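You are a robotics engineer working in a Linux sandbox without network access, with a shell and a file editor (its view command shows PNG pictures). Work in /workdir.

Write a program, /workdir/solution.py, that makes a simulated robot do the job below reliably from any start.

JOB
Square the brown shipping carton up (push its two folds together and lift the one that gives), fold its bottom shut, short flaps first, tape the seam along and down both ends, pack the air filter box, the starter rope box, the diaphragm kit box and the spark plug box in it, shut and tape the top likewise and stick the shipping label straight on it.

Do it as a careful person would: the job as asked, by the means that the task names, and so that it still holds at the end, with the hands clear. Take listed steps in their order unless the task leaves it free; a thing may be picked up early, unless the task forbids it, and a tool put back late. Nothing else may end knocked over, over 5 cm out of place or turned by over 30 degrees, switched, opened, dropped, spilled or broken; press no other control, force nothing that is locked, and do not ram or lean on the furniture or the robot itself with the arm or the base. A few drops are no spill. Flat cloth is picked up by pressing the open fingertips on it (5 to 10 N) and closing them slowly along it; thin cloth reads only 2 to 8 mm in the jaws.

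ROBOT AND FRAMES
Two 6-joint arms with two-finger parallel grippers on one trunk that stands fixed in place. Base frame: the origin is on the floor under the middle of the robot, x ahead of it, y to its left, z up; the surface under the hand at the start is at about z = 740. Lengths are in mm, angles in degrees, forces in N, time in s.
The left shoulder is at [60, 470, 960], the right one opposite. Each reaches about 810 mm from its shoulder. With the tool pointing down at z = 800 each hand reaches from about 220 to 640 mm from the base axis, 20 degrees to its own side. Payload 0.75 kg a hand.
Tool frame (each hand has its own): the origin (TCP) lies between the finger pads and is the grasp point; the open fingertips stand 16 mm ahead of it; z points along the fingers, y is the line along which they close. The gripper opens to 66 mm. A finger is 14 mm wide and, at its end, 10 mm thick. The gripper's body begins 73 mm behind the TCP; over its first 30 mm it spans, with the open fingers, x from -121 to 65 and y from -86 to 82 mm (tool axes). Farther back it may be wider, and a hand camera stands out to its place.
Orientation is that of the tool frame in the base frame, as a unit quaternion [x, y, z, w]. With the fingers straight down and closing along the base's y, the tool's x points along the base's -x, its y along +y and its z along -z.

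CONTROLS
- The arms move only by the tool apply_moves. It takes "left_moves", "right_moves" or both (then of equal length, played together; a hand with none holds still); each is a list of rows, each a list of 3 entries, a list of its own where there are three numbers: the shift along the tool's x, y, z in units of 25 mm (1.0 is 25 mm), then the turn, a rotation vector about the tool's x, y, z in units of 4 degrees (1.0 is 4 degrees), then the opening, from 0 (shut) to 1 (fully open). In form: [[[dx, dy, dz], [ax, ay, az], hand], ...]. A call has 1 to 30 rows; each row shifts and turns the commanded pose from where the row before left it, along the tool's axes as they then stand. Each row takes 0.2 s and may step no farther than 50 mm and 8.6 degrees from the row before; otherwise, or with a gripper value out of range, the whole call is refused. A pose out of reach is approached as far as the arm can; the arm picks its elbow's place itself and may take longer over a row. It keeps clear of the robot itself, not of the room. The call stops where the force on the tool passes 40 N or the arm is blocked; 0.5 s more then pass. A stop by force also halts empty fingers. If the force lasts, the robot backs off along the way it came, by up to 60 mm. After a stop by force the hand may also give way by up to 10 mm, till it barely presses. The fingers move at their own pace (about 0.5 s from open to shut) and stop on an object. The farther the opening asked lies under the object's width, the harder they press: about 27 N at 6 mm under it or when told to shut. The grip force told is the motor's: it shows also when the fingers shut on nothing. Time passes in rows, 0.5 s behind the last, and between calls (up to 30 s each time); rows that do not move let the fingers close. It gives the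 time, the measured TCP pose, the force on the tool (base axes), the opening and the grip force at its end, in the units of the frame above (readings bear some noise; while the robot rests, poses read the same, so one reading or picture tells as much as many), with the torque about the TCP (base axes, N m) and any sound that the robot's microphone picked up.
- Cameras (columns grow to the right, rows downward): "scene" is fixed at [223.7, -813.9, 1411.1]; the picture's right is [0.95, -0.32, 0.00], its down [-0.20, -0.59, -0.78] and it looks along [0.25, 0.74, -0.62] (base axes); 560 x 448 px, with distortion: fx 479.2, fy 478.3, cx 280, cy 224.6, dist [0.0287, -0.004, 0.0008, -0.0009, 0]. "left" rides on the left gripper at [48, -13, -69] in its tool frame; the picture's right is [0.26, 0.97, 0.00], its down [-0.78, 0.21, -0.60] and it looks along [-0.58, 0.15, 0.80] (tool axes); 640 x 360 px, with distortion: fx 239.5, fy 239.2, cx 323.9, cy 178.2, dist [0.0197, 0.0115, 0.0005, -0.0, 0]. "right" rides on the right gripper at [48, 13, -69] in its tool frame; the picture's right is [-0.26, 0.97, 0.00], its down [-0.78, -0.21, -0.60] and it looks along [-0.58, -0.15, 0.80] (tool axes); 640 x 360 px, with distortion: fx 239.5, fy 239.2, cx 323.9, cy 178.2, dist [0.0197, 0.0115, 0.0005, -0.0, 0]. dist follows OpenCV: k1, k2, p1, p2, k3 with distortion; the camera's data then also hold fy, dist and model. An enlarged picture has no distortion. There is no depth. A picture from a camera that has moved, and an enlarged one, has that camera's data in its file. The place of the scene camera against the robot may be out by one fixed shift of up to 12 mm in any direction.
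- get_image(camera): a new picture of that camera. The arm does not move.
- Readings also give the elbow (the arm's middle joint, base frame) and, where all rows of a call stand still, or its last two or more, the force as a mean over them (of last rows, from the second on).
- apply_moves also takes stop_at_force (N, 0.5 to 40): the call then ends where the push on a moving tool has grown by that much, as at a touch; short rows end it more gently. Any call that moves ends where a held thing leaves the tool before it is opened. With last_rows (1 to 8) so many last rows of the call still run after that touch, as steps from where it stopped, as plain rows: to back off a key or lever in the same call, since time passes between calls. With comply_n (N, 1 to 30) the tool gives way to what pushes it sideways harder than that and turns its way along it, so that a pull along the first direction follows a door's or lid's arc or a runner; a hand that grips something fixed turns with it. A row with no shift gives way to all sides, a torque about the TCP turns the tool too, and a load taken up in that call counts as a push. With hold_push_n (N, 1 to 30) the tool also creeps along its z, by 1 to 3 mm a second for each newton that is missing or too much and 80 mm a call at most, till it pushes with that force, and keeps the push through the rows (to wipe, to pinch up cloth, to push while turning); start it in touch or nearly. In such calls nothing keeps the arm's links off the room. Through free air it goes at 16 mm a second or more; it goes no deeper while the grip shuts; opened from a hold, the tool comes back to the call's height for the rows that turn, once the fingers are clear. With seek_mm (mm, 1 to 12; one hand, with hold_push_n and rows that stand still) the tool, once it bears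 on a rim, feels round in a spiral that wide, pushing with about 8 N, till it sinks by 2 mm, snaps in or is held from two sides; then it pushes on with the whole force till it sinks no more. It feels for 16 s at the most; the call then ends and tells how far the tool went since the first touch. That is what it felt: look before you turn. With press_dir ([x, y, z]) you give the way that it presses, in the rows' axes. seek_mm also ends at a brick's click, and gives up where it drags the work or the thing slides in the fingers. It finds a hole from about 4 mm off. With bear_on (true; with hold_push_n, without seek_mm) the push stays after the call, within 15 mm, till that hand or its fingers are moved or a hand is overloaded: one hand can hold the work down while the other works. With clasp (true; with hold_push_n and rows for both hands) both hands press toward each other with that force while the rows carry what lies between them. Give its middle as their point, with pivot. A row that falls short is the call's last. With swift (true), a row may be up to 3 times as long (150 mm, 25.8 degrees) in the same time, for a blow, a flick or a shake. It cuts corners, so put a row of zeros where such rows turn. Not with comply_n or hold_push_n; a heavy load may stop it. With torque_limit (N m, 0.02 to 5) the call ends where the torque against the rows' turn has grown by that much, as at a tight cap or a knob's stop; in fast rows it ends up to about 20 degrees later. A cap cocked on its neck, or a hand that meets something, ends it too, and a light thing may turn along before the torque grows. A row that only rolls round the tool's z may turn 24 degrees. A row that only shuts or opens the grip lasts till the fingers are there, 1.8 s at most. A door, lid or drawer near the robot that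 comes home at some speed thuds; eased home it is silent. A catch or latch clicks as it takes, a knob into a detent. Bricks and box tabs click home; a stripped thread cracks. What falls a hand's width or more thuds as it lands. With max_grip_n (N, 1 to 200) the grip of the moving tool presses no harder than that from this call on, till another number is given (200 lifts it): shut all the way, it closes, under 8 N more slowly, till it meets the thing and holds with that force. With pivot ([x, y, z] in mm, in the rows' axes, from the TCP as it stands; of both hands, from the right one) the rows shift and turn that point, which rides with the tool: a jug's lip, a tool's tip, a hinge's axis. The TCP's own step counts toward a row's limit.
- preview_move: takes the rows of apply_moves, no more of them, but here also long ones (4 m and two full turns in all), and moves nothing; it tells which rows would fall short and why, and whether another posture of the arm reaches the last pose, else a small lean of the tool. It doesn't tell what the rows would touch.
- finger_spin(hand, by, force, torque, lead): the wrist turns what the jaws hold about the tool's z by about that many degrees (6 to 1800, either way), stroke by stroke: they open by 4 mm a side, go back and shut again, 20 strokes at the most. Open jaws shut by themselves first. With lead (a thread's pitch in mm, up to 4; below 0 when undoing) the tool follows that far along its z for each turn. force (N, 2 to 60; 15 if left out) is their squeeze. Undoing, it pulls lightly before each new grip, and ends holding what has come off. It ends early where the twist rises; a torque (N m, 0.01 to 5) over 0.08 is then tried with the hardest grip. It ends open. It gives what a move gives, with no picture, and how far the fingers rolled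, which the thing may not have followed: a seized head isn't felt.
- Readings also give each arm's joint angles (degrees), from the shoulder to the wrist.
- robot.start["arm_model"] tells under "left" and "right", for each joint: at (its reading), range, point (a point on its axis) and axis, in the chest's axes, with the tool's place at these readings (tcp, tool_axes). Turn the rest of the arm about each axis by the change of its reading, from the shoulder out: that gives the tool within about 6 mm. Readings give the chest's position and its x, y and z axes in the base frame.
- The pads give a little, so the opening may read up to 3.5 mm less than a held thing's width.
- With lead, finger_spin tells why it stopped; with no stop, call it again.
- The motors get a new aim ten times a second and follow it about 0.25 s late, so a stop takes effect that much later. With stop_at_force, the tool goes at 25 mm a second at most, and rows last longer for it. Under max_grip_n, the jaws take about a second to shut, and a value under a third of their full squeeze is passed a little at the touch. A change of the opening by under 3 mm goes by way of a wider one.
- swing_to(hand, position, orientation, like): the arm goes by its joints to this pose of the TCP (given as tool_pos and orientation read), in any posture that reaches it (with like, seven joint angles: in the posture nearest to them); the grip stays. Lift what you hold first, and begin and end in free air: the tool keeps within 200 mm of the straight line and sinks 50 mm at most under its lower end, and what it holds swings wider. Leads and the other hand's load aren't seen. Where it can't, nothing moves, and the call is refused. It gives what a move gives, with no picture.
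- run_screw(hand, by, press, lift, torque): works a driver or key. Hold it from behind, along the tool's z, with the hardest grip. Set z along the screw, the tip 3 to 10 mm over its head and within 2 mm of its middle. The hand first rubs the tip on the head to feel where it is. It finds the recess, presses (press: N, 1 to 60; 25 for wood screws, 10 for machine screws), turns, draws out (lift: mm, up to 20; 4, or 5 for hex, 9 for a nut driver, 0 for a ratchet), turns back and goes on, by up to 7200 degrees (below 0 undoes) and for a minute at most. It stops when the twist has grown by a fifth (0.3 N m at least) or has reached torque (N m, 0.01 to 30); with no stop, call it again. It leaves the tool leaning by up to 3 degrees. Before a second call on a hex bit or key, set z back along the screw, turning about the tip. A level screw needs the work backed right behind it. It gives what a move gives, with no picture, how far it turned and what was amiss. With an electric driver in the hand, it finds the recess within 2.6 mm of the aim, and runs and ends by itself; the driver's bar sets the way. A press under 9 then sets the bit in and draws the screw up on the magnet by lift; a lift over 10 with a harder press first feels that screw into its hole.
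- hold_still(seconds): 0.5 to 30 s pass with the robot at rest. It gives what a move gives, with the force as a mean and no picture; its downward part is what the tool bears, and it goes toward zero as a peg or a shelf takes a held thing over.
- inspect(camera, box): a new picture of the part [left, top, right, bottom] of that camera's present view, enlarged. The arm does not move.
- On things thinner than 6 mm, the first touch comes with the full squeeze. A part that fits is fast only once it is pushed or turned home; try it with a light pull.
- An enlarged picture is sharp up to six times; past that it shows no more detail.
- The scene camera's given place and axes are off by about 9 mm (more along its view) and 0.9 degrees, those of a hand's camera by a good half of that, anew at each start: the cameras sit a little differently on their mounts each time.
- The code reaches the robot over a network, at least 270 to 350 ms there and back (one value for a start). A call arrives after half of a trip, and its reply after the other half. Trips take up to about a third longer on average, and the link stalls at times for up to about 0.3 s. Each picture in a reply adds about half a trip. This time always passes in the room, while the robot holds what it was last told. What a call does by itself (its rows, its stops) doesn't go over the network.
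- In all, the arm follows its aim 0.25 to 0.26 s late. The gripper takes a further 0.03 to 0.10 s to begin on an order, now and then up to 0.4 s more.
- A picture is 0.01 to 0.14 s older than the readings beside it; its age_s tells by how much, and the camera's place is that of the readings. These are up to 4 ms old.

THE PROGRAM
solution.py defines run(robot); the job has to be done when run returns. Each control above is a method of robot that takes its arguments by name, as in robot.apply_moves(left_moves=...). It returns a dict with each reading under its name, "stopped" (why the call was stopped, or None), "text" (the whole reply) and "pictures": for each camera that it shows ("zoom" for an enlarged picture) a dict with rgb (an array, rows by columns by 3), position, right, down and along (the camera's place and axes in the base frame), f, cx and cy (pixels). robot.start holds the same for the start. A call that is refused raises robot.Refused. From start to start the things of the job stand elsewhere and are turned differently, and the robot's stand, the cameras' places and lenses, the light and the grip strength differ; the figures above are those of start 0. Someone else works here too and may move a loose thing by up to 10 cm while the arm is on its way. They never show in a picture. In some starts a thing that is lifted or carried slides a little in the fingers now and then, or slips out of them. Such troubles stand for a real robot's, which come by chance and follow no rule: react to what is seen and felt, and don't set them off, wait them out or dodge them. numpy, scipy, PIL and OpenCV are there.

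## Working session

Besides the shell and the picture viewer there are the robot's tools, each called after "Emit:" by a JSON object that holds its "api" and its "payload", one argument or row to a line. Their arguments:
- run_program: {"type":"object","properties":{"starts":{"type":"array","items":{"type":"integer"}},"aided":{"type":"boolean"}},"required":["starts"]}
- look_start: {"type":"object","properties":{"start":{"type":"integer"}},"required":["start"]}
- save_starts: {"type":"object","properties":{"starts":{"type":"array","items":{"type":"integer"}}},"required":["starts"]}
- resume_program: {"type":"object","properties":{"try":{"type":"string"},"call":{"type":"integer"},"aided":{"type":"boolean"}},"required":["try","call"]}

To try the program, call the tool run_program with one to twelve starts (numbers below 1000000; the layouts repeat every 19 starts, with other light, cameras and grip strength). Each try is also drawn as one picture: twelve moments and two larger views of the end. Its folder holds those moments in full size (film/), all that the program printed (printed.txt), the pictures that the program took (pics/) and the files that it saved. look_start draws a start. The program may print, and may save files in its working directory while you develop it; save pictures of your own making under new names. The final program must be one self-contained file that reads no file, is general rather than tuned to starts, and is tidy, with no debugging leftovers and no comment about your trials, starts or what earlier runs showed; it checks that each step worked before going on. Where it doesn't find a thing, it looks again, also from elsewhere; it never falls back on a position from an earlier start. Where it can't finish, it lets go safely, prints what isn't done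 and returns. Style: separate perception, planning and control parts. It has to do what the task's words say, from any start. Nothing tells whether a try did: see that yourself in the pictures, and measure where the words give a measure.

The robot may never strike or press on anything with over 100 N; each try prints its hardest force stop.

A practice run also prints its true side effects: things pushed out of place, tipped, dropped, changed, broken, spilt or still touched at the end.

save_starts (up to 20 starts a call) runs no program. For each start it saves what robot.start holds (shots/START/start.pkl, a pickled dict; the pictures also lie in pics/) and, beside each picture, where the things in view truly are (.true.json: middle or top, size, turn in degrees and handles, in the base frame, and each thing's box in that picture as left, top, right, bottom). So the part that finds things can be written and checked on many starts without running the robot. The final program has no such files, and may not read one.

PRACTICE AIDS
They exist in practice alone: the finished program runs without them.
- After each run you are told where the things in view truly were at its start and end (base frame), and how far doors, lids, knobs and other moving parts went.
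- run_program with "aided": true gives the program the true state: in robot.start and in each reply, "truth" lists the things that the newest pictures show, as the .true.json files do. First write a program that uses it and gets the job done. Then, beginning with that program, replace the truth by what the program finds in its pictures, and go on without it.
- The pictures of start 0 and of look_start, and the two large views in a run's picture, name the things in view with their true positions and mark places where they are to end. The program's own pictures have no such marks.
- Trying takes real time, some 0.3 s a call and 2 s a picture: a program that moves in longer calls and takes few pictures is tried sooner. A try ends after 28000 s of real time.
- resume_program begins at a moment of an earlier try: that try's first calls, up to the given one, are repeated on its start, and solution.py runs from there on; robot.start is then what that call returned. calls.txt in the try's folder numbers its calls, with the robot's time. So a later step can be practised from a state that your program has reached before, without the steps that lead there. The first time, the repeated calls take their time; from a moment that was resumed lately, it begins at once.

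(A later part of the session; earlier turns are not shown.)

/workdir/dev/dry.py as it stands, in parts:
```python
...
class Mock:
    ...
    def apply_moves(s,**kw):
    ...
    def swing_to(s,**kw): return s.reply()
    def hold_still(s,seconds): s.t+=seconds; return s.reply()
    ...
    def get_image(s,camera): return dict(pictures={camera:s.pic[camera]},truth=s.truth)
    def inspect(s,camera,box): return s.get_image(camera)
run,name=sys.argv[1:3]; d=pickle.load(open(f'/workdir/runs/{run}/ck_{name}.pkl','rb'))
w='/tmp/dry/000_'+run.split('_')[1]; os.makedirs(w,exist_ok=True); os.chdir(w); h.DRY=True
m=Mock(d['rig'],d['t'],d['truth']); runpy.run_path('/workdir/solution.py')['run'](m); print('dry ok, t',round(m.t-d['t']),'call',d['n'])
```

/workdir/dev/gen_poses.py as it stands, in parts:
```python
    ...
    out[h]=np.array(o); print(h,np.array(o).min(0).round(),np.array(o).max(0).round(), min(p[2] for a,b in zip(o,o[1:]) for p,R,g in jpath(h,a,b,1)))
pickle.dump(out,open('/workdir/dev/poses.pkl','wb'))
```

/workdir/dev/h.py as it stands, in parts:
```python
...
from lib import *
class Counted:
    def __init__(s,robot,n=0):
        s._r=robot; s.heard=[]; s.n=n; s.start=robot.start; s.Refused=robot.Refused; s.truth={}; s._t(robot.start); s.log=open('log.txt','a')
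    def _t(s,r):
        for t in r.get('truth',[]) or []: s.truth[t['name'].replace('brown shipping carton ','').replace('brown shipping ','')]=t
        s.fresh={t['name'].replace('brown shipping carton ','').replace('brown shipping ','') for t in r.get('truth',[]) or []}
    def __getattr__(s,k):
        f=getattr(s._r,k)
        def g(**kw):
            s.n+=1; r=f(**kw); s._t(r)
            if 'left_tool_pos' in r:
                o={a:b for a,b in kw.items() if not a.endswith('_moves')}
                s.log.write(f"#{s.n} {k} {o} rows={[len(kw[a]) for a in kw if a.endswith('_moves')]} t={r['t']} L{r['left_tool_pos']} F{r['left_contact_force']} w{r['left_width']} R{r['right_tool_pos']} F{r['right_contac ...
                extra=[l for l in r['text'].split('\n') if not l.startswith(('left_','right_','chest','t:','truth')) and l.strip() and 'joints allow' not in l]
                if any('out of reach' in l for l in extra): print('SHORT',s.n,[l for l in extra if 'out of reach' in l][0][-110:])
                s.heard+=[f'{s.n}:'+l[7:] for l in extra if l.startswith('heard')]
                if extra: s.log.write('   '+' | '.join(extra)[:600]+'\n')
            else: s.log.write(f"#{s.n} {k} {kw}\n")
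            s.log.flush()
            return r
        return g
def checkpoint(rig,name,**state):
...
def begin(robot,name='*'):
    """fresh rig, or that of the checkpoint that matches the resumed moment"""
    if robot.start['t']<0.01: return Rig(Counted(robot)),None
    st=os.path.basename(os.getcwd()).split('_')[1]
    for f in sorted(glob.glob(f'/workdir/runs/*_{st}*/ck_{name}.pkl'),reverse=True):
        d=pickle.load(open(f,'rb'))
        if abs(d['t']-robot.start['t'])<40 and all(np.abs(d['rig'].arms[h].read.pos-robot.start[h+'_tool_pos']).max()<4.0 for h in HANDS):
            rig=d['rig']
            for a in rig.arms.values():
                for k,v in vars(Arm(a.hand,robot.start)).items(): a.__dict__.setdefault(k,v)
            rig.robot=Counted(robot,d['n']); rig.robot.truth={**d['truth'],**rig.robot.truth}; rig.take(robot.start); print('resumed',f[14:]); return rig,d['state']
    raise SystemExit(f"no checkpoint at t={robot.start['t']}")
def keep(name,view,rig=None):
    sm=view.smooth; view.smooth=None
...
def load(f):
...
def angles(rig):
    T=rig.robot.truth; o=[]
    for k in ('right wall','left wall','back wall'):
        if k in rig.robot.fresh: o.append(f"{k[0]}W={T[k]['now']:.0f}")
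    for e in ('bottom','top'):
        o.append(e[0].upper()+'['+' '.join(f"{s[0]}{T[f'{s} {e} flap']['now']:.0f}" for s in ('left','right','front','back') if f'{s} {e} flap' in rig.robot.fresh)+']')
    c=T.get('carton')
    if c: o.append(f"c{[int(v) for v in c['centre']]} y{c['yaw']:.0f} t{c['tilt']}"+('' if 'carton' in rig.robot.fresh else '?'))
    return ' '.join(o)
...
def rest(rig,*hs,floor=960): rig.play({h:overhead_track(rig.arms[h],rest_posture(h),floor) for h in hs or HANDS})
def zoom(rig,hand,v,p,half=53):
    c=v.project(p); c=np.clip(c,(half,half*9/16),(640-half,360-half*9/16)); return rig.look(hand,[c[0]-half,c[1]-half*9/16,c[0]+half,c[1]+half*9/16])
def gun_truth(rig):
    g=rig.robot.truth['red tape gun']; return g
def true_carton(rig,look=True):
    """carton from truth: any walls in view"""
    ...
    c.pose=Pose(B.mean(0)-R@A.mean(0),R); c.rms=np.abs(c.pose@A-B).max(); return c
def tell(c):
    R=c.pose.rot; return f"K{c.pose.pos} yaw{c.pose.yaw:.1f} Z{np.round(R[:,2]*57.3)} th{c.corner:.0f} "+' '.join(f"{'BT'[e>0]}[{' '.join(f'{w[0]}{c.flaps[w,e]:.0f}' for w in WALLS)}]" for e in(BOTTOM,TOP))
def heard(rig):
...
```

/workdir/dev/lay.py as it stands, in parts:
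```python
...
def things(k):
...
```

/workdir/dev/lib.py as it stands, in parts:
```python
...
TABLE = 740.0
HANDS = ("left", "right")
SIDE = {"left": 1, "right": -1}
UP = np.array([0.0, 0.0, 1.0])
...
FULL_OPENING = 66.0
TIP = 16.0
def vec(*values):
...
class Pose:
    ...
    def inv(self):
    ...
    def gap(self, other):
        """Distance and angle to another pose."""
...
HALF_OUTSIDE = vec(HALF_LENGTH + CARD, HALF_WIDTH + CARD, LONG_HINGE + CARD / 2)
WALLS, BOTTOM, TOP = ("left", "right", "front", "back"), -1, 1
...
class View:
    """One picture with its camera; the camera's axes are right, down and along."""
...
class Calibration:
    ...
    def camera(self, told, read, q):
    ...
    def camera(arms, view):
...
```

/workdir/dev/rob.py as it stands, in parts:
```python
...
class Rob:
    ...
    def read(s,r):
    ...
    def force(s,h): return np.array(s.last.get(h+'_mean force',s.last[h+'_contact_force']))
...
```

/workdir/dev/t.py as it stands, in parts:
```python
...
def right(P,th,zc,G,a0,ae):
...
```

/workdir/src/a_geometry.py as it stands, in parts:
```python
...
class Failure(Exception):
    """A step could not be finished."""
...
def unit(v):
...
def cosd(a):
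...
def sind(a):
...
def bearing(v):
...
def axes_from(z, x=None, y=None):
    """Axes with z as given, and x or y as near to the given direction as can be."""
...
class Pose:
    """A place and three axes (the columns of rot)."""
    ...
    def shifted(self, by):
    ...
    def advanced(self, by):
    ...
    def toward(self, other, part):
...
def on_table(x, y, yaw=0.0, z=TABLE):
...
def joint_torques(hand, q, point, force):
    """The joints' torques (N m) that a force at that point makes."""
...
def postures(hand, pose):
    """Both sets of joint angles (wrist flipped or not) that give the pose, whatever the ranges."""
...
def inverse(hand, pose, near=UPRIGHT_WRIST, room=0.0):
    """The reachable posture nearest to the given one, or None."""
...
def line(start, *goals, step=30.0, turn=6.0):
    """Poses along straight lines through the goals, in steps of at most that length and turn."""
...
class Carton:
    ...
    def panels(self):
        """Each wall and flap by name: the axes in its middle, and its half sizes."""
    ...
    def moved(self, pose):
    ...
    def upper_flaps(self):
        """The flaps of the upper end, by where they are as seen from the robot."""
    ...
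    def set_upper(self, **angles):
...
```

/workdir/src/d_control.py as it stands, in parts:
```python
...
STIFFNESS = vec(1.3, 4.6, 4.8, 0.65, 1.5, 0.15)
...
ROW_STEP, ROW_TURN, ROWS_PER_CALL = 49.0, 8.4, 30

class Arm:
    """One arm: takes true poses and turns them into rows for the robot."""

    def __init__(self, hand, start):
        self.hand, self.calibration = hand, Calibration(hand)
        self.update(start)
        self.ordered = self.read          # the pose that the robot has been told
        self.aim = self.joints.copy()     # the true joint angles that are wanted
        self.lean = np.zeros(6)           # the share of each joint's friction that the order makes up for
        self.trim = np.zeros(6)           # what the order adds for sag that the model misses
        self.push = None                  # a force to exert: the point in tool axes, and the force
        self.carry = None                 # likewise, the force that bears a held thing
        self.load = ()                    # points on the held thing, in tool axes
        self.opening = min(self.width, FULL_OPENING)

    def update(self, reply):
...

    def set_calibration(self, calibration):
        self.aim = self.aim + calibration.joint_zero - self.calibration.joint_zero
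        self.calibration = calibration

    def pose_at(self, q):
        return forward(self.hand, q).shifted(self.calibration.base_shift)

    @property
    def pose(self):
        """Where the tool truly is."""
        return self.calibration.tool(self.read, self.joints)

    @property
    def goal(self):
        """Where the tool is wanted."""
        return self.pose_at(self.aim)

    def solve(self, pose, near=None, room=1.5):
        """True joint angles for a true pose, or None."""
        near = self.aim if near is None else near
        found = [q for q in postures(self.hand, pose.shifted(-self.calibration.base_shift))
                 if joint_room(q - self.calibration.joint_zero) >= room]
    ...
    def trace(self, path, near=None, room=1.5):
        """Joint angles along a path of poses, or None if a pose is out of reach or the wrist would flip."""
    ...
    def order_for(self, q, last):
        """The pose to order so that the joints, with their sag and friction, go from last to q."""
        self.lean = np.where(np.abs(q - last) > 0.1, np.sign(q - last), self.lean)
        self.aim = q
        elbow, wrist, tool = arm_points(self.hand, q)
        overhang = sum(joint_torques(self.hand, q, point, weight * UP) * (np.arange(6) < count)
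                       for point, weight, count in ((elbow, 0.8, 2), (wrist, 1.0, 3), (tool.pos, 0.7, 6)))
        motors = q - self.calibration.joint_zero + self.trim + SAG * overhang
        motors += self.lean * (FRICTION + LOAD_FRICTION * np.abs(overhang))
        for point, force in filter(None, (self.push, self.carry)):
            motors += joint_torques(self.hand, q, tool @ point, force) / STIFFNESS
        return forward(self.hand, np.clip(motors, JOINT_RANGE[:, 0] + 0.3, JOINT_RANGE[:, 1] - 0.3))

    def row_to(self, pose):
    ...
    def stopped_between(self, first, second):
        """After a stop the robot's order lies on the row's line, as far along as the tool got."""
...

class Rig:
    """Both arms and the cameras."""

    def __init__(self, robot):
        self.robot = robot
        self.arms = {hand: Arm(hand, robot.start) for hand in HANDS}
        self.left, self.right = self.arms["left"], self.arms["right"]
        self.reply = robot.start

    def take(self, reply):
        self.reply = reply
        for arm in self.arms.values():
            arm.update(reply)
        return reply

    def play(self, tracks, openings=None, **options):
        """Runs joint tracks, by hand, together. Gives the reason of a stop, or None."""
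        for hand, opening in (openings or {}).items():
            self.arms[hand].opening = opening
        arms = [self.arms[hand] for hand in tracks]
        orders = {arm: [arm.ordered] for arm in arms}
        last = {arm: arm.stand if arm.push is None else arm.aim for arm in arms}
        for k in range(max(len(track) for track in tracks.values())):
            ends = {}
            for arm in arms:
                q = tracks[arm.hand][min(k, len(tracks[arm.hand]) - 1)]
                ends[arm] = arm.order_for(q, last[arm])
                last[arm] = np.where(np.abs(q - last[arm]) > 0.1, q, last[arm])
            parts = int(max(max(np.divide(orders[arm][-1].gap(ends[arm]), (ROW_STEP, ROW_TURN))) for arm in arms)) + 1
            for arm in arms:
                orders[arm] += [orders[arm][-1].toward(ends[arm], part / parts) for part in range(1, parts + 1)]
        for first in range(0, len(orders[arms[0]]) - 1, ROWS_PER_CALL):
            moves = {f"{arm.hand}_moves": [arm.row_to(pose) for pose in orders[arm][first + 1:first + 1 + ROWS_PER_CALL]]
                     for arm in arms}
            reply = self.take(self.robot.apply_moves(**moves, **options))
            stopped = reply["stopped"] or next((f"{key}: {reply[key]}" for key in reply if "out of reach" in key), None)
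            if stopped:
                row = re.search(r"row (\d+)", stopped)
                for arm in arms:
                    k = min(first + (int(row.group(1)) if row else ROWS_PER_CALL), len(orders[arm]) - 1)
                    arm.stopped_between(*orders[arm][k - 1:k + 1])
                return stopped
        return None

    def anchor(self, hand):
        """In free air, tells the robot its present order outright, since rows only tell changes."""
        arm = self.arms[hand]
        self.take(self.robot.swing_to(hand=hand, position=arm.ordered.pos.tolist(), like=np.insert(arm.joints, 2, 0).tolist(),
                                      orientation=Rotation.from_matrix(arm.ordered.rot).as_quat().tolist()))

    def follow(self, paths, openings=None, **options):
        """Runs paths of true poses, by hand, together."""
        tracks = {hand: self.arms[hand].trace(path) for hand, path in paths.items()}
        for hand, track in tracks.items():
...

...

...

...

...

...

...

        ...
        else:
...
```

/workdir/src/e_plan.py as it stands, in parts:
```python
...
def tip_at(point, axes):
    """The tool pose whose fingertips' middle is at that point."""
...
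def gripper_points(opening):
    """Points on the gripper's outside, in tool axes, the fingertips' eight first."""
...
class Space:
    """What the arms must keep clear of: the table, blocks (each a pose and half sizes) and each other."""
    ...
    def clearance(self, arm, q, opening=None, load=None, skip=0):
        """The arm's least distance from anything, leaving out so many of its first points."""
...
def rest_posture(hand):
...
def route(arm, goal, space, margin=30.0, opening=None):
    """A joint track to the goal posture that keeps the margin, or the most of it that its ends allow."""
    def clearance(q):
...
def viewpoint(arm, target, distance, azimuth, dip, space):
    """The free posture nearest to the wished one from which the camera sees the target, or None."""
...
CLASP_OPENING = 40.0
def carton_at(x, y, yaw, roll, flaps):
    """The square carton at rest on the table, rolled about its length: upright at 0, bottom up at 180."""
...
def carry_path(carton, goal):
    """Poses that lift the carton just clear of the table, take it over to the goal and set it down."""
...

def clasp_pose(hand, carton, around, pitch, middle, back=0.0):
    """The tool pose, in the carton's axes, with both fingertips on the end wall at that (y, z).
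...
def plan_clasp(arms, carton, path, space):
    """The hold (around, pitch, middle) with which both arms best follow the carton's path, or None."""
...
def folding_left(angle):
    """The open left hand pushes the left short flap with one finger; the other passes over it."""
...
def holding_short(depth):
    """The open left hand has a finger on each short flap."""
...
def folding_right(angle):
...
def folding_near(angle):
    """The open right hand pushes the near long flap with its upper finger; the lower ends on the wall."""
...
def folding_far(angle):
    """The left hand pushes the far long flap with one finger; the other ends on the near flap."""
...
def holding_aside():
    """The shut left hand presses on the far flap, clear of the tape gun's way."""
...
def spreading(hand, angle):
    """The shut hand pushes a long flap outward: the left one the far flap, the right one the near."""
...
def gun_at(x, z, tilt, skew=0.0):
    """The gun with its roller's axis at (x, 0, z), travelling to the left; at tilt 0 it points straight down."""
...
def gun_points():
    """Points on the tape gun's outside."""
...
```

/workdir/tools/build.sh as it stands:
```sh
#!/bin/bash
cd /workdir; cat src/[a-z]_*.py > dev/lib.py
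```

```bash
cd /workdir; python3 - <<'E'
s=open('src/d_control.py').read()
a=s.index('class Rig:')
head=s[:a]
head=head.replace('''        self.push = None                  # a force to exert: the point in tool axes, and the force
        self.carry = None                 # likewise, the force that bears a held thing
''','''        self.contact = TIP * UP           # the point, in tool axes, with which it pushes
        self.push = np.zeros(3)           # the force with which it pushes there
        self.weight = None                # a held thing's centre of mass in tool axes, and its weight
''')
head=head.replace('''        for point, force in filter(None, (self.push, self.carry)):
            motors += joint_torques(self.hand, q, tool @ point, force) / STIFFNESS
''','''        motors += joint_torques(self.hand, q, tool @ self.contact, self.push) / STIFFNESS
        if self.weight:
            motors += joint_torques(self.hand, q, tool @ self.weight[0], self.weight[1] * UP) / STIFFNESS
''')
head=head.replace('''class Arm:''','''class Stopped(Failure):
    """The robot ended a move early."""


class Arm:''')
head=head.replace('''    @property
    def goal(self):''','''    @property
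    def touch(self):
        """Where the point with which it pushes truly is."""
        return self.pose @ self.contact

    @property
    def goal(self):''')
open('src/d_control.py','w').write(head+'''class Rig:
    """Both arms, the cameras and the microphone."""

    def __init__(self, robot):
        self.robot = robot
        self.arms = {hand: Arm(hand, robot.start) for hand in HANDS}
        self.left, self.right = self.arms["left"], self.arms["right"]
        self.reply, self.sounds = robot.start, []

    def take(self, reply):
        self.reply = reply
        for arm in self.arms.values():
            arm.update(reply)
        for sounds in re.findall(r"^heard: (.*)$", reply["text"], re.MULTILINE):
            self.sounds += re.findall(r"\\w+", sounds)
        return reply

    def play(self, tracks, openings=None, pushes=None, **options):
        """Runs joint tracks together, each with its pushes; all three go by hand."""
        for hand, opening in (openings or {}).items():
            self.arms[hand].opening = opening
        arms = [self.arms[hand] for hand in tracks]
        orders = {arm: [arm.ordered] for arm in arms}
        last = {arm: arm.aim if arm.push.any() else arm.stand for arm in arms}
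        for k in range(max(len(track) for track in tracks.values())):
            ends = {}
            for arm in arms:
                q = tracks[arm.hand][min(k, len(tracks[arm.hand]) - 1)]
                arm.push = pushes[arm.hand][k] if pushes else np.zeros(3)
                ends[arm] = arm.order_for(q, last[arm])
                last[arm] = np.where(np.abs(q - last[arm]) > 0.1, q, last[arm])
            parts = int(max(max(np.divide(orders[arm][-1].gap(ends[arm]), (ROW_STEP, ROW_TURN))) for arm in arms)) + 1
            for arm in arms:
                orders[arm] += [orders[arm][-1].toward(ends[arm], part / parts) for part in range(1, parts + 1)]
        for first in range(0, len(orders[arms[0]]) - 1, ROWS_PER_CALL):
            moves = {f"{arm.hand}_moves": [arm.row_to(pose) for pose in orders[arm][first + 1:first + 1 + ROWS_PER_CALL]]
                     for arm in arms}
            reply = self.take(self.robot.apply_moves(**moves, **options))
            stopped = reply["stopped"] or next((f"{key}: {reply[key]}" for key in reply if "out of reach" in key), None)
            if stopped:
                row = re.search(r"row (\\d+)", stopped)
                for arm in arms:
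                    k = min(first + (int(row.group(1)) if row else ROWS_PER_CALL), len(orders[arm]) - 1)
                    arm.stopped_between(*orders[arm][k - 1:k + 1])
                raise Stopped(stopped)

    def anchor(self, hand):
        """In free air, tells the robot its present order outright, since rows only tell changes."""
        arm = self.arms[hand]
        self.take(self.robot.swing_to(hand=hand, position=arm.ordered.pos.tolist(), like=np.insert(arm.joints, 2, 0).tolist(),
                                      orientation=Rotation.from_matrix(arm.ordered.rot).as_quat().tolist()))

    def move(self, step=20.0, turn=6.0, openings=None, **stations):
        """Moves the named hands together along straight lines through their stations.

        A station is a pose, or a pose and the force with which the hand pushes there.
        """
        keys = {hand: [(self.arms[hand].goal, self.arms[hand].push)] +
                [key if isinstance(key, tuple) else (key, np.zeros(3)) for key in stations[hand]] for hand in stations}
        paths, pushes = {hand: [] for hand in keys}, {hand: [] for hand in keys}
        for k in range(1, len(next(iter(keys.values())))):
            count = max(len(line(keys[hand][k - 1][0], keys[hand][k][0], step=step, turn=turn)) for hand in keys)
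            for hand in keys:
                (start, before), (end, after) = keys[hand][k - 1:k + 1]
                paths[hand] += [start.toward(end, part / count) for part in range(1, count + 1)]
                pushes[hand] += list(np.linspace(before, after, count + 1)[1:])
        tracks = {hand: self.arms[hand].trace(path) for hand, path in paths.items()}
        for hand, track in tracks.items():
            if track is None:
                raise Failure(f"the {hand} hand cannot reach along its way to {paths[hand][-1].pos.round()}")
        self.play(tracks, openings, pushes)

    def grip(self, hand, opening, rows=4, **options):
        """Opens or shuts the fingers and gives their opening."""
        arm = self.arms[hand]
        self.play({hand: [arm.aim] * rows}, {hand: opening}, {hand: [arm.push] * rows}, **options)
        return arm.width

    def settle(self, *hands, within=1.5, tries=3):
        """In free air, trims the orders till the tools are where they are wanted."""
        for _ in range(tries):
            off = [self.arms[h] for h in hands if max(np.divide(self.arms[h].pose.gap(self.arms[h].goal), (1, 0.5))) > within]
            if not off:
                return
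            for arm in off:
                arm.trim = arm.trim + 0.6 * np.clip(arm.aim - arm.stand, -3, 3)
            self.play({arm.hand: [arm.aim] for arm in off})

    def wait(self, seconds):
        self.take(self.robot.hold_still(seconds=seconds))

    def look(self, camera, box=None):
        """A new picture; a hand's camera comes with its calibrated pose."""
        if box is None:
            reply = self.robot.get_image(camera=camera)
        else:
            reply = self.robot.inspect(camera=camera, box=[int(v) for v in box])
        view = View(next(iter(reply["pictures"].values())))
        if camera in self.arms:
            arm = self.arms[camera]
            view.hand, view.read, view.joints, view.tool, view.opening = camera, arm.read, arm.joints, arm.pose, arm.width
            view.pose = arm.calibration.camera(view.told, arm.read, arm.joints)
        return view
''')
E
cat > src/f_job.py <<'E'


# ======================================================================================
# The job's steps
# ======================================================================================

CLASP_FORCE, FOLD_FORCE, HOLD_FORCE, TAPE_FORCE = 12.0, 5.0, 16.0, 7.5
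TAPING_POSTURE = vec(30, 20, 110, -165, 55, 20)


class Job:
    """What is known of the things, and the steps that are done with them."""

    def __init__(self, rig):
        self.rig = rig
        self.carton = self.gun = self.gun_home = self.gun_in_hand = self.label = self.board = None
        self.boxes = {}

    # ---- Getting about ----

    def space(self, *without, arms=True):
        """The free space, leaving out the named things."""
        blocks = {name: [(pose, BOXES[name])] for name, pose in self.boxes.items()}
        if self.carton:
            blocks["carton"] = list(self.carton.panels().values())
        if self.gun:
            blocks["gun"] = [(self.gun @ Pose(HANDLE), HANDLE_HALF), (self.gun @ Pose((66, 0, 0)), vec(88, 64, 29))]
        if self.label:
            blocks["feeder"] = [(self.label @ Pose(FEEDER), FEEDER_HALF), (self.label, LABEL_HALF)]
        if self.board:
            blocks["board"] = [self.board]
        return Space([block for name in blocks if name not in without for block in blocks[name]],
                     self.rig.arms.values() if arms else ())

    def go(self, hand, goal, opening=None, like=UPRIGHT_WRIST):
        """Takes a hand through free space to a pose or a posture."""
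        arm = self.rig.arms[hand]
        posture = arm.solve(goal, like) if isinstance(goal, Pose) else goal
        if posture is None:
            raise Failure(f"the {hand} hand cannot reach {goal.pos.round()}")
        track = route(arm, posture, self.space(), opening=max(arm.opening, opening or 0))
        if track is None:
            raise Failure(f"the {hand} hand has no free way to {arm.pose_at(posture).pos.round()}")
        arm.trim = np.zeros(6)
        self.rig.play({hand: track}, None if opening is None else {hand: opening})

    def rest(self, *hands):
        for hand in hands:
            self.go(hand, rest_posture(hand))

    # ---- Carrying the carton ----

    def carry(self, x, y, yaw, roll):
        """Clasps the carton by its end walls and sets it down at that place, rolled so."""
        rig, carton = self.rig, self.carton
        goal = carton_at(x, y, yaw, roll, carton.flaps)
        path = carry_path(carton, goal.pose)
        hold = plan_clasp(rig.arms.values(), carton, path, self.space("carton", arms=False))
        if hold is None:
            raise Failure("the hands cannot carry the carton to its place")

        def stations(poses, back=0.0, force=0.0):
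            return {hand: [(pose @ clasp_pose(hand, carton, *hold, back), SIDE[hand] * force * pose.rot[:, 0]) for pose in poses]
                    for hand in HANDS}

        for hand, ((ready, _),) in stations([carton.pose], 30).items():
            self.go(hand, ready, CLASP_OPENING)
        rig.settle(*HANDS)
        rig.move(**stations([carton.pose], 2), step=10)
        rig.move(**stations([carton.pose] * 2, 0, CLASP_FORCE))
        self.note("clasp", hold, np.linalg.norm(rig.left.touch - rig.right.touch))
        rig.move(**stations(path, 0, CLASP_FORCE))
        self.note("carried", np.linalg.norm(rig.left.touch - rig.right.touch))
        self.carton = carton.moved(goal.pose)
        rig.move(**stations([goal.pose], 2))
        rig.move(**stations([goal.pose], 30), step=10)

    # ---- Flaps ----

    def shut_short_flaps(self):
        """Both hands fold the short flaps; the left one stays and holds them."""
        rig, at = self.rig, self.carton.standing
        self.go("left", at @ folding_left(-18).shifted(35 * UP), FULL_OPENING)
        self.go("right", at @ folding_right(-18).shifted(35 * UP), 0)
        rig.settle(*HANDS)
        angles = range(-18, 103, 10)
        rig.move(left=[at @ folding_left(a) for a in angles], right=[at @ folding_right(a) for a in angles], step=12)
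        rig.move(left=[at @ holding_short(18)], step=5)
        rig.move(right=[at @ folding_right(102).shifted(by) for by in (vec(20, 0, 20), vec(110, 0, 70))], step=15)
        self.carton.set_upper(left=100.0, right=100.0)

    def shut_long_flaps(self):
        """The right hand folds the near flap, then the left the far one, and it stays and holds both."""
        rig, at, flaps = self.rig, self.carton.standing, self.carton.upper_flaps()

        def stroke(folding, out, first, force):
            pushes = [(a, min(1, (a - first) / 15) * (-out * cosd(a - 10) - UP * sind(a - 10))) for a in np.linspace(first, 90, 14)]
            return ([(at @ folding(a), FOLD_FORCE * at.rot @ way) for a, way in pushes] + [(at @ folding(90), -force * UP)])

        first = min(self.carton.flaps[flaps["near"]], 0) - 18
        self.go("right", at @ folding_near(first).shifted(-25 * Y), FULL_OPENING, vec(70, 30, 70, -39, 70, 0))
        rig.move(right=stroke(folding_near, -Y, first, 12), step=12)
        self.carton.set_upper(left=90.0, right=90.0, near=90.0)
        self.note("near")
        first = min(self.carton.flaps[flaps["far"]], 0) - 18
        rig.move(left=[at @ holding_short(-20), at @ holding_short(-70).shifted(-40 * X), at @ holding_short(-100).shifted(-90 * X)], step=15)
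        rig.move(left=[at @ folding_far(first).shifted(vec(-40, 10, 60)), at @ folding_far(first).shifted(vec(-40, 10, 0))],
                 openings={"left": STRADDLE})
        rig.move(left=stroke(folding_far, Y, first, HOLD_FORCE), step=12)
        self.carton.set_upper(far=90.0)
        rig.move(right=[at @ folding_near(90).shifted(by) for by in (vec(0, -10, 10), vec(0, -50, 60))], step=15)

    def spread_long_flaps(self):
        """Bends both long flaps outward, so that a hand can reach into the carton."""
        rig, at = self.rig, self.carton.standing
        for hand in HANDS:
            self.go(hand, at @ spreading(hand, 15).shifted(50 * UP), 0)
        rig.settle(*HANDS)
        angles = [*range(15, -91, -10), -80, -60, -40]
        rig.move(**{hand: [at @ spreading(hand, a) for a in angles] for hand in HANDS}, step=12)
        rig.move(**{hand: [at @ spreading(hand, -15).shifted(50 * UP)] for hand in HANDS})
        self.carton.set_upper(near=-45.0, far=-45.0)

    # ---- Tape ----

    def take_gun(self):
        rig, arm = self.rig, self.rig.right
        grip = self.gun @ GUN_GRIP
        self.go("right", grip.advanced(-70), FULL_OPENING)
        rig.settle("right")
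        rig.move(right=[grip], step=15)
        if abs(rig.grip("right", 0, rows=5) - 2 * HANDLE_HALF[1]) > 4:
            raise Failure("the tape gun's handle was missed")
        self.gun_in_hand, self.gun_home, self.gun = GUN_GRIP.inv(), self.gun, None
        arm.contact, arm.load = self.gun_in_hand @ ROLLER, self.gun_in_hand @ gun_points()
        arm.weight = self.gun_in_hand @ GUN_MASS_CENTRE, GUN_WEIGHT
        rig.move(right=[grip.shifted(30 * UP)], step=10)
        rig.move(right=[grip.shifted(110 * UP)])

    def put_gun_back(self):
        rig, arm = self.rig, self.rig.right
        place = self.gun_home @ self.gun_in_hand.inv()
        self.go("right", place.shifted(90 * UP))
        rig.settle("right")
        rig.move(right=[place.shifted(15 * UP)])
        rig.move(right=[place], step=4)
        arm.contact, arm.load, arm.weight = TIP * UP, (), None
        self.gun, self.gun_in_hand = self.gun_home, None
        rig.grip("right", 50)
        rig.move(right=[place.advanced(-70)])

    def tape_seam(self):
        """Rolls one strip up the right wall, along the seam and down the left wall, and cuts it."""
        rig, arm, at = self.rig, self.rig.right, self.carton.standing
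        first, skew = -25, -6

        def key(x, z, tilt, skew=0.0, normal=None, force=TAPE_FORCE):
            pose = at @ gun_at(x, z, tilt, skew) @ self.gun_in_hand.inv()
            return pose if normal is None else (pose, -force * at.rot @ vec(cosd(normal), 0, sind(normal)))

        def roller():
            return at.inv() @ arm.touch

        def round_edge(x, z, normals, tilts, skews):
            return [key(x + ROLLER_RADIUS * cosd(n), z + ROLLER_RADIUS * sind(n), t, s, n) for n, t, s in zip(normals, tilts, skews)]

        wall, low = END + ROLLER_RADIUS, LID - TAPE_LEG
        self.go("right", key(wall + 35, low + 30, first, skew), like=TAPING_POSTURE)
        rig.move(right=[key(wall + 20, low, first, skew)])
        rig.settle("right")
        self.note("ready", roller())
        rig.move(right=[key(wall, low, first, skew, 0)] * 2, step=5)
        wall = roller()[0]
        self.note("wall", roller())
        rig.move(right=[key(wall, low, first, skew, 0), key(wall, LID - 8, first, skew, 0),
                        *round_edge(wall - ROLLER_RADIUS, LID - 3, (30, 60, 90), (-22, -18, -14), (skew, skew, skew)),
                        key(wall - 35, LID + ROLLER_RADIUS - 3, -10, skew / 2, 90)], step=6)
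        top = roller()[2]
        self.note("top", roller())
        rig.move(right=[key(45, top, -5, 0, 90)], step=8)
        self.note("hold", roller())
        rig.move(left=[at @ folding_far(90).shifted(15 * UP), at @ holding_aside().shifted(20 * UP)], openings={"left": 0})
        rig.move(left=[(at @ holding_aside(), -4 * UP), (at @ holding_aside(), -HOLD_FORCE * UP)], step=6)
        self.note("aside", roller())
        rig.move(right=[key(-END + 25, top, 25, 0, 90)], step=8)
        self.note("far end", roller())
        top, edge = roller()[2], wall - ROLLER_RADIUS - 2 * END
        rig.move(right=[key(edge + 5, top, 35, 0, 90), *round_edge(edge, top - ROLLER_RADIUS, (120, 150, 180), (43, 50, 56), (0, 0, 0)),
                        key(edge - ROLLER_RADIUS, top - 22, 57, 0, 180)], step=6, turn=4)
        self.note("left wall", roller())
        wall, low = roller()[0], top - ROLLER_RADIUS - TAPE_LEG
        rig.move(right=[key(wall, low, 55, 0, 180)], step=6)
        self.note("leg", roller())
        for t in (42, 30):
            rig.move(right=[key(wall, low, t, 0, 180, 6)], turn=4)
            self.note("tilt", roller())
        rig.move(right=[key(wall - 20, low + 5, 30), key(wall - 25, low + 130, 15)], step=12)
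        self.note("off", roller())
        rig.move(left=[at @ holding_aside().shifted(15 * UP), at @ holding_aside().advanced(-50).shifted(30 * UP)])
E
cat > dev/aid.py <<'E'
from h import *
import h
class Aided(Job):
    def note(s,tag,*a):
        r=s.rig; c=true_carton(r); print(tag,*[np.round(x,1) if not isinstance(x,tuple) else x for x in a],'|',tell(c),r.left.force.round(),r.right.force.round(),heard(r))
    def see_carton(s,*a,**k):
        if not h.DRY: s.carton=true_carton(s.rig)
    def from_truth(s):
        T=s.rig.robot.truth
        for n in BOXES:
            if n in T: s.boxes[n]=on_table(*T[n]['centre'][:2],T[n]['yaw'],TABLE+BOXES[n][2])
        t=T['shipping label']; s.label=on_table(*t['centre'][:2],t['yaw'],LABEL_LEVEL)
        t=T['red tape gun']; s.gun=on_table(*t['centre'][:2],t['yaw'],GUN_LEVEL)
def save(job,name):
    checkpoint(job.rig,name,job={k:v for k,v in vars(job).items() if k!='rig'})
def resume(robot,name,cls=Aided):
    rig,st=begin(robot,name); job=cls(rig)
    if st and 'job' in st: vars(job).update(st['job'])
    return job,rig
E
python3 - <<'E'
s=open('/workdir/dev/h.py').read()
s=s.replace("class Counted:","DRY=False\nclass Counted:")
s=s.replace("                for k,v in vars(Arm(a.hand,robot.start)).items(): a.__dict__.setdefault(k,v)\n","                for k,v in vars(Arm(a.hand,robot.start)).items(): a.__dict__.setdefault(k,v)\n                if a.push is None: a.push=np.zeros(3)\n            rig.sounds=[]\n")
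i=s.index('def go('); j=s.index('def zoom(')
s=s[:i]+s[j:]
s=s.replace("""def tell(c):
    R=c.pose.rot; return f"K{c.pose.pos} yaw{c.pose.yaw:.1f} Z{np.round(R[:,2]*57.3)} th{c.corner:.0f} "+' '.join(f"{'BT'[e>0]}[{' '.join(f'{w[0]}{c.flaps[w,e]:.0f}' for w in WALLS)}]" for e in(BOTTOM,TOP))""","""def tell(c):
    R=c.pose.rot; return f"K{c.pose.pos.round().astype(int)} y{c.pose.yaw:.0f} Z{np.round(R[:2,2]*57.3).astype(int)} c{c.corner:.0f} "+' '.join(f"{'BT'[e>0]}[{' '.join(f'{c.flaps[w,e]:.0f}' for w in WALLS)}]" for e in(BOTTOM,TOP))""")
open('/workdir/dev/h.py','w').write(s)
E
sh tools/build.sh; cat > solution.py <<'E'
import sys; sys.path.insert(0,'/workdir/dev')
from aid import *
def run(robot):
    job,rig=resume(robot,'sq2'); job.from_truth(); job.carton=true_carton(rig); print(tell(job.carton),{k:v.pos for k,v in job.boxes.items()},job.gun.pos)
    job.carry(432,-25,-61,180); job.note('stands'); job.see_carton(); save(job,'up2')
    job.shut_short_flaps(); job.note('short'); job.shut_long_flaps(); job.note('long'); job.see_carton()
    job.take_gun(); save(job,'gun2')
    job.tape_seam(); rig.look('left'); save(job,'taped2'); job.put_gun_back(); job.note('gun'); print(rig.robot.truth['red tape gun'])
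    job.go('right',viewpoint(rig.right,job.carton.pose.pos,330,70,45,job.space())); rig.look('right')
    job.go('left',viewpoint(rig.left,job.carton.pose.pos,330,-60,40,job.space())); rig.look('left')
    save(job,'bottom')
E
cd dev; time python3 dry.py 028_start14 sq2 2>&1 | cut -c1-150
```

```text
resumed 028_start14/ck_sq2.pkl
K[419  43 819] y-89 Z[57  1] c84 B[-0 -0 1 0] T[0 -0 0 0] {'air filter box': array([307., 460., 757.]), 'starter rope box': array([539., 451., 755.]),
clasp (-89.63229959243407, 45, array([-12.6, -12.8])) 171.5 | K[419  43 819] y-89 Z[57  1] c84 B[-0 -0 1 0] T[0 -0 0 0] [0. 0. 0.] [0. 0. 0.] 
Traceback (most recent call last):
  File "/workdir/dev/dry.py", line 30, in <module>
    m=Mock(d['rig'],d['t'],d['truth']); runpy.run_path('/workdir/solution.py')['run'](m); print('dry ok, t',round(m.t-d['t']),'call',d['n'])
                                        ~~~~~~~~~~~~~~~~~~~~~~~~~~~~~~~~~~~~~~~~~~~~~^^^
  File "/workdir/solution.py", line 5, in run
    job.carry(432,-25,-61,180); job.note('stands'); job.see_carton(); save(job,'up2')
    ~~~~~~~~~^^^^^^^^^^^^^^^^^
  File "/workdir/dev/lib.py", line 1153, in carry
    rig.move(**stations(path, 0, CLASP_FORCE))
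    ~~~~~~~~^^^^^^^^^^^^^^^^^^^^^^^^^^^^^^^^^^
  File "/workdir/dev/lib.py", line 745, in move
    raise Failure(f"the {hand} hand cannot reach along its way to {paths[hand][-1].pos.round()}")
lib.Failure: the left hand cannot reach along its way to [382.  92. 891.]
real	0m3.447s
user	0m2.938s
sys	0m0.298s
```

```bash
cd /workdir/dev; cat > t3.py <<'E'
from aid import *
d=pickle.load(open('/workdir/runs/028_start14/ck_sq2.pkl','rb')); rig=d['rig']
for a in rig.arms.values(): a.load=()
c=carton_at(419,43,-89,-90,{}); print(c.pose.rot,c.pose.pos); g=carton_at(432,-25,-61,180,{}); path=carry_path(c,g.pose)
hold=plan_clasp(rig.arms.values(),c,path,Space([])); print(hold)
for a in rig.arms.values():
    q=UPRIGHT_WRIST
    for p in [c.pose]+path[::2]:
        q=inverse(a.hand,p@clasp_pose(a.hand,c,*hold),q,-50); print(a.hand,p.pos,q)
E
python3 t3.py
```

```text
[[ 0.  0.  1.]
 [-1.  0.  0.]
 [ 0. -1.  0.]] [419.   43.  818.5]
NoneTraceback (most recent call last):
  File "/workdir/dev/t3.py", line 9, in <module>
    q=inverse(a.hand,p@clasp_pose(a.hand,c,*hold),q,-50); print(a.hand,p.pos,q)
                       ~~~~~~~~~~^^^^^^^^^^^^^^^^
TypeError: Value after * must be an iterable, not NoneType
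```

```bash
cd /workdir/dev; sed -i 's/print(hold)/print(hold); hold=(-90,45,vec(-12,-12))/' t3.py; python3 t3.py | awk 'NR>3' | cut -c1-90
```

```text
None
left [419.   43.  818.5] [ 40.3  44.9 136.   -3.7 -91.  -90.1]
left [419.   43.  837.4] [ 40.3  40.6 137.8  -3.7 -88.3 -89.9]
left [419.   43.  875.1] [ 40.3  31.6 140.5  -3.7 -82.2 -89.5]
left [419.   43.  912.8] [ 40.3  22.6 142.2  -3.8 -74.8 -89. ]
left [420.6  34.5 912.8] [ 44.   18.3 141.5   2.5 -63.8 -81.3]
left [422.2  26.  912.8] [ 46.7  14.4 139.7   7.7 -51.9 -74.3]
left [423.9  17.5 912.8] [ 48.4  11.2 137.   11.9 -39.8 -67.8]
left [425.5   9.  912.8] [ 49.1   8.9 133.4  15.1 -27.8 -61.1]
left [427.1   0.5 912.8] [ 49.    7.7 129.2  16.1 -16.1 -52.9]
left [428.8  -8.  912.8] [ 48.2   7.5 124.5   3.3  -5.2 -31.3]
left [430.4 -16.5 912.8] [ 46.9   8.2 119.5  51.4   6.4 -70.5]
left [432.  -25.  912.8] [ 45.2   9.8 114.3  43.3  16.3 -53.5]
left [432. -25. 875.] [ 45.2  14.2 116.7  65.4  12.2 -76.2]
left [432. -25. 867.] [ 45.2  15.3 117.1  71.7  11.7 -82.7]
right [419.   43.  818.5] [ 50.5  46.1 123.3   4.5 -79.4 -90.8]
right [419.   43.  837.4] [ 50.5  42.3 124.8   4.6 -77.1 -91. ]
right [419.   43.  875.1] [ 50.5  34.8 127.2   4.7 -72.  -91.4]
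right [419.   43.  912.8] [ 50.5  27.4 128.6   4.9 -66.1 -92. ]
right [420.6  34.5 912.8] [ 45.9  19.8 128.2  -4.5 -48.5 -81.5]
right [422.2  26.  912.8] [ 40.9  15.1 124.4 -23.  -32.4 -61.4]
right [423.9  17.5 912.8] [ 36.2  13.7 117.7 -60.9 -23.9 -21.3]
right [425.5   9.  912.8] [  32.1   15.6  108.6 -101.2  -29.1   21.8]
right [427.1   0.5 912.8] [  28.7   20.2   97.6 -121.2  -42.    45.5]
right [428.8  -8.  912.8] [  26.1   26.9   84.8 -130.3  -56.8   59.2]
right [430.4 -16.5 912.8] [  24.2   35.7   70.  -134.4  -72.2   69.6]
right [432.  -25.  912.8] [  22.8   46.9   51.6 -135.3  -88.3   79.6]
right [432. -25. 875.] [  22.8   48.9   55.1 -135.1  -84.4   75.7]
right [432. -25. 867.] [  22.8   49.5   55.6 -135.   -83.6   75. ]
```

```bash
cd /workdir; python3 - <<'E'
s=open('src/e_plan.py').read()
a=s.index('def clasp_pose'); b=s.index('# ====',a)
s=s[:a]+'''def clasp_pose(hand, carton, middle, around, pitch):
    """The tool pose, in the carton's axes, with both fingertips on the end wall about that (y, z).

    The wrist stands out from the carton's long axis toward "around" (0 is along y, 90 along z).
    """
    inward, out = SIDE[hand] * X, vec(0, cosd(around), sind(around))
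    point = vec(-middle[0] * cosd(carton.corner), *middle) - inward * (HALF_OUTSIDE[0] + 4 * sind(pitch))
    return tip_at(point, axes_from(inward * cosd(pitch) - out * sind(pitch), x=-out))


def track_room(track):
    """How far a joint track keeps from the ends of the ranges and from a straight wrist."""
    bend = np.array([q[4] for q in track])
    return min(2 * min(map(joint_room, track)), (bend * np.sign(bend[0])).min())


def plan_clasp(arm, carton, path, space):
    """The hold, in the carton's axes, with which the arm best follows the carton's path.

    Gives it with the posture to begin in, or None.
    """
    up = unit((carton.pose.rot[2] + path[-1].rot[2])[1:])
    middle = np.clip(45 * up, (-34, -12), (34, 12))
    panels, back = Space(list(carton.moved(Pose()).panels().values())), -30 * SIDE[arm.hand] * X
    best, most = None, 3.0
    for turn, pitch in itertools.product(range(-180, 180, 15), (30, 45, 15, 0)):
        hold = clasp_pose(arm.hand, carton, middle, bearing(up) + turn, pitch)
        if panels.off(hold @ gripper_points(CLASP_OPENING)[8:]).min() < 6:
            continue
        poses = [carton.pose @ hold.shifted(back)] + [pose @ hold for pose in [carton.pose] + path[::2]] + [path[-1] @ hold.shifted(back)]
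        for start in postures(arm.hand, poses[0]):
            track = arm.trace(poses, start)
            room = min(track_room(track), 28 - 0.02 * np.abs(track[0] - arm.aim).sum()) if track else 0
            if room > most:
                room = min(room, *(space.clearance(arm, q, CLASP_OPENING) for q in track))
            if room > most:
                best, most = (hold, track[0]), room
    return best


'''+s[b:]
open('src/e_plan.py','w').write(s)
s=open('src/f_job.py').read()
a=s.index('        hold = plan_clasp'); b=s.index('        rig.settle(*HANDS)',a)
s=s[:a]+'''        plans = {hand: plan_clasp(rig.arms[hand], carton, path, self.space("carton", arms=False)) for hand in HANDS}
        if None in plans.values():
            raise Failure("the hands cannot carry the carton to its place")

        def stations(poses, back=0.0, force=0.0):
            return {hand: [(pose @ hold.shifted(-back * SIDE[hand] * X), SIDE[hand] * force * pose.rot[:, 0]) for pose in poses]
                    for hand, (hold, _) in plans.items()}

        for hand, (_, posture) in plans.items():
            self.go(hand, posture, CLASP_OPENING)
'''+s[b:]
s=s.replace('self.note("clasp", hold, ','self.note("clasp", rig.left.aim, rig.right.aim, ')
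open('src/f_job.py','w').write(s)
E
sh tools/build.sh; cd dev; time python3 dry.py 028_start14 sq2 2>&1 | cut -d'|' -f1 | cut -c1-150
```

```text
resumed 028_start14/ck_sq2.pkl
K[419  43 819] y-89 Z[57  1] c84 B[-0 -0 1 0] T[0 -0 0 0] {'air filter box': array([307., 460., 757.]), 'starter rope box': array([539., 451., 755.]),
clasp [  16.2   37.8  111.1   91.    73.5 -116.6] [ 50.   42.2 125.3   4.  -77.8 -90.1] 178.1 
carried 167.3 
stands 
CK up2 000_start14 call 159 t 347.9
short 
near 
long 
Traceback (most recent call last):
  File "/workdir/dev/dry.py", line 30, in <module>
    m=Mock(d['rig'],d['t'],d['truth']); runpy.run_path('/workdir/solution.py')['run'](m); print('dry ok, t',round(m.t-d['t']),'call',d['n'])
                                        ~~~~~~~~~~~~~~~~~~~~~~~~~~~~~~~~~~~~~~~~~~~~~^^^
  File "/workdir/solution.py", line 7, in run
    job.take_gun(); save(job,'gun2')
    ~~~~~~~~~~~~^^
  File "/workdir/dev/lib.py", line 1218, in take_gun
    raise Failure("the tape gun's handle was missed")
lib.Failure: the tape gun's handle was missed
real	0m10.349s
user	0m10.424s
sys	0m0.140s
```

```bash
cd /workdir; python3 - <<'E'
s=open('src/f_job.py').read()
s=s.replace('''        if abs(rig.grip("right", 0, rows=5) - 2 * HANDLE_HALF[1]) > 4:
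''','''        rig.grip("right", 0, rows=5)
        if not self.holds("right", 2 * HANDLE_HALF[1]):
''')
s=s.replace('''    # ---- Carrying the carton''','''    def holds(self, hand, width):
        return -4.5 < self.rig.arms[hand].width - width < 3

    # ---- Carrying the carton''')
open('src/f_job.py','w').write(s)
s=open('dev/aid.py').read()
s=s.replace("    def from_truth","    def holds(s,hand,w): return h.DRY or super().holds(hand,w)\n    def from_truth")
s=s.replace("r=s.rig; c=true_carton(r);","r=s.rig\n        if h.DRY: return print(tag,r.left.aim.round(),r.right.aim.round())\n        c=true_carton(r);")
open('dev/aid.py','w').write(s)
E
sh tools/build.sh; cd dev; time python3 dry.py 028_start14 sq2 2>&1 | cut -d'|' -f1 | cut -c1-150 | tail -n +3
```

```text
clasp [  16.   38.  111.   91.   73. -117.] [ 50.  42. 125.   4. -78. -90.]
carried [ 32.  43. 120. 138.  85. -50.] [  23.   55.   45. -135.  -87.   78.]
stands [ 29.  42. 125. 135.  88. -52.] [  20.   56.   43. -136.  -90.   77.]
CK up2 000_start14 call 156 t 347.9
short [49. 52. 36.  3. 76. 78.] [16. 44. 48. 45. 99. 80.]
near [49. 52. 36.  3. 76. 78.] [ 58.  18. 106. -43.  27. -27.]
long [ 50.  24.  94.  26.  19. 148.] [ 62.   5. 111. -37.  35. -31.]
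CK gun2 000_start14 call 181 t 418.0
ready [ 50.  24.  94.  26.  19. 148.] [  26.   18.  121. -170.   60.   19.]
wall [ 50.  24.  94.  26.  19. 148.] [  30.   18.  121. -167.   61.   17.]
top [ 50.  24.  94.  26.  19. 148.] [  48.   12.  111. -148.   50.  -17.]
hold [ 50.  24.  94.  26.  19. 148.] [  47.   13.  111. -155.   49.  -16.]
aside [29. 35. 82. 69. 62. 72.] [  47.   13.  111. -155.   49.  -16.]
far end [29. 35. 82. 69. 62. 72.] [  72.   32.   79. -127.   49.  -75.]
Traceback (most recent call last):
  File "/workdir/dev/dry.py", line 30, in <module>
    m=Mock(d['rig'],d['t'],d['truth']); runpy.run_path('/workdir/solution.py')['run'](m); print('dry ok, t',round(m.t-d['t']),'call',d['n'])
                                        ~~~~~~~~~~~~~~~~~~~~~~~~~~~~~~~~~~~~~~~~~~~~~^^^
  File "/workdir/solution.py", line 8, in run
    job.tape_seam(); rig.look('left'); save(job,'taped2'); job.put_gun_back(); job.note('gun'); print(rig.robot.truth['red tape gun'])
    ~~~~~~~~~~~~~^^
  File "/workdir/dev/lib.py", line 1277, in tape_seam
    rig.move(right=[key(edge + 5, top, 35, 0, 90), *round_edge(edge, top - ROLLER_RADIUS, (120, 150, 180), (43, 50, 56), (0, 0, 0)),
    ~~~~~~~~^^^^^^^^^^^^^^^^^^^^^^^^^^^^^^^^^^^^^^^^^^^^^^^^^^^^^^^^^^^^^^^^^^^^^^^^^^^^^^^^^^^^^^^^^^^^^^^^^^^^^^^^^^^^^^^^^^^^^^^^
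  File "/workdir/dev/lib.py", line 745, in move
    raise Failure(f"the {hand} hand cannot reach along its way to {paths[hand][-1].pos.round()}")
lib.Failure: the right hand cannot reach along its way to [ 280.  271. 1014.]
real	0m11.253s
user	0m11.337s
sys	0m0.131s
```

```bash
cd /workdir/dev; sed -i 's/h.DRY=True/h.DRY=True; STIFFNESS[:]=1e6/' dry.py;  time python3 dry.py 028_start14 sq2 2>&1 | cut -d'|' -f1 | cut -c1-150 | tail -n +15
```

```text
aside [29. 35. 82. 69. 62. 72.] [  47.   11.  110. -154.   47.  -18.]
far end [29. 35. 82. 69. 62. 72.] [  72.   31.   78. -125.   48.  -78.]
left wall [29. 35. 82. 69. 62. 72.] [  81.   56.   46. -111.   45. -124.]
leg [29. 35. 82. 69. 62. 72.] [  81.   58.   49. -116.   48. -116.]
tilt [29. 35. 82. 69. 62. 72.] [  79.   50.   60. -121.   50.  -97.]
tilt [29. 35. 82. 69. 62. 72.] [  77.   44.   69. -125.   52.  -81.]
off [29. 35. 82. 69. 62. 72.] [  75.   33.   61. -110.   46.  -88.]
CK taped2 000_start14 call 202 t 469.5
gun [24. 29. 82. 65. 69. 77.] [ 15.  22. 107.   1.  62.   5.]
{'name': 'red tape gun', 'centre': [449.0, -346.0, 769.0], 'size': [307.0, 125.0, 58.0], 'yaw': 10.0, 'tilt': 0, 'foot_top_z': [740.0, 798.0], 'handle
CK bottom 000_start14 call 216 t 498.0
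dry ok, t 177 call 143
real	0m17.466s
user	0m17.575s
sys	0m0.100s
```

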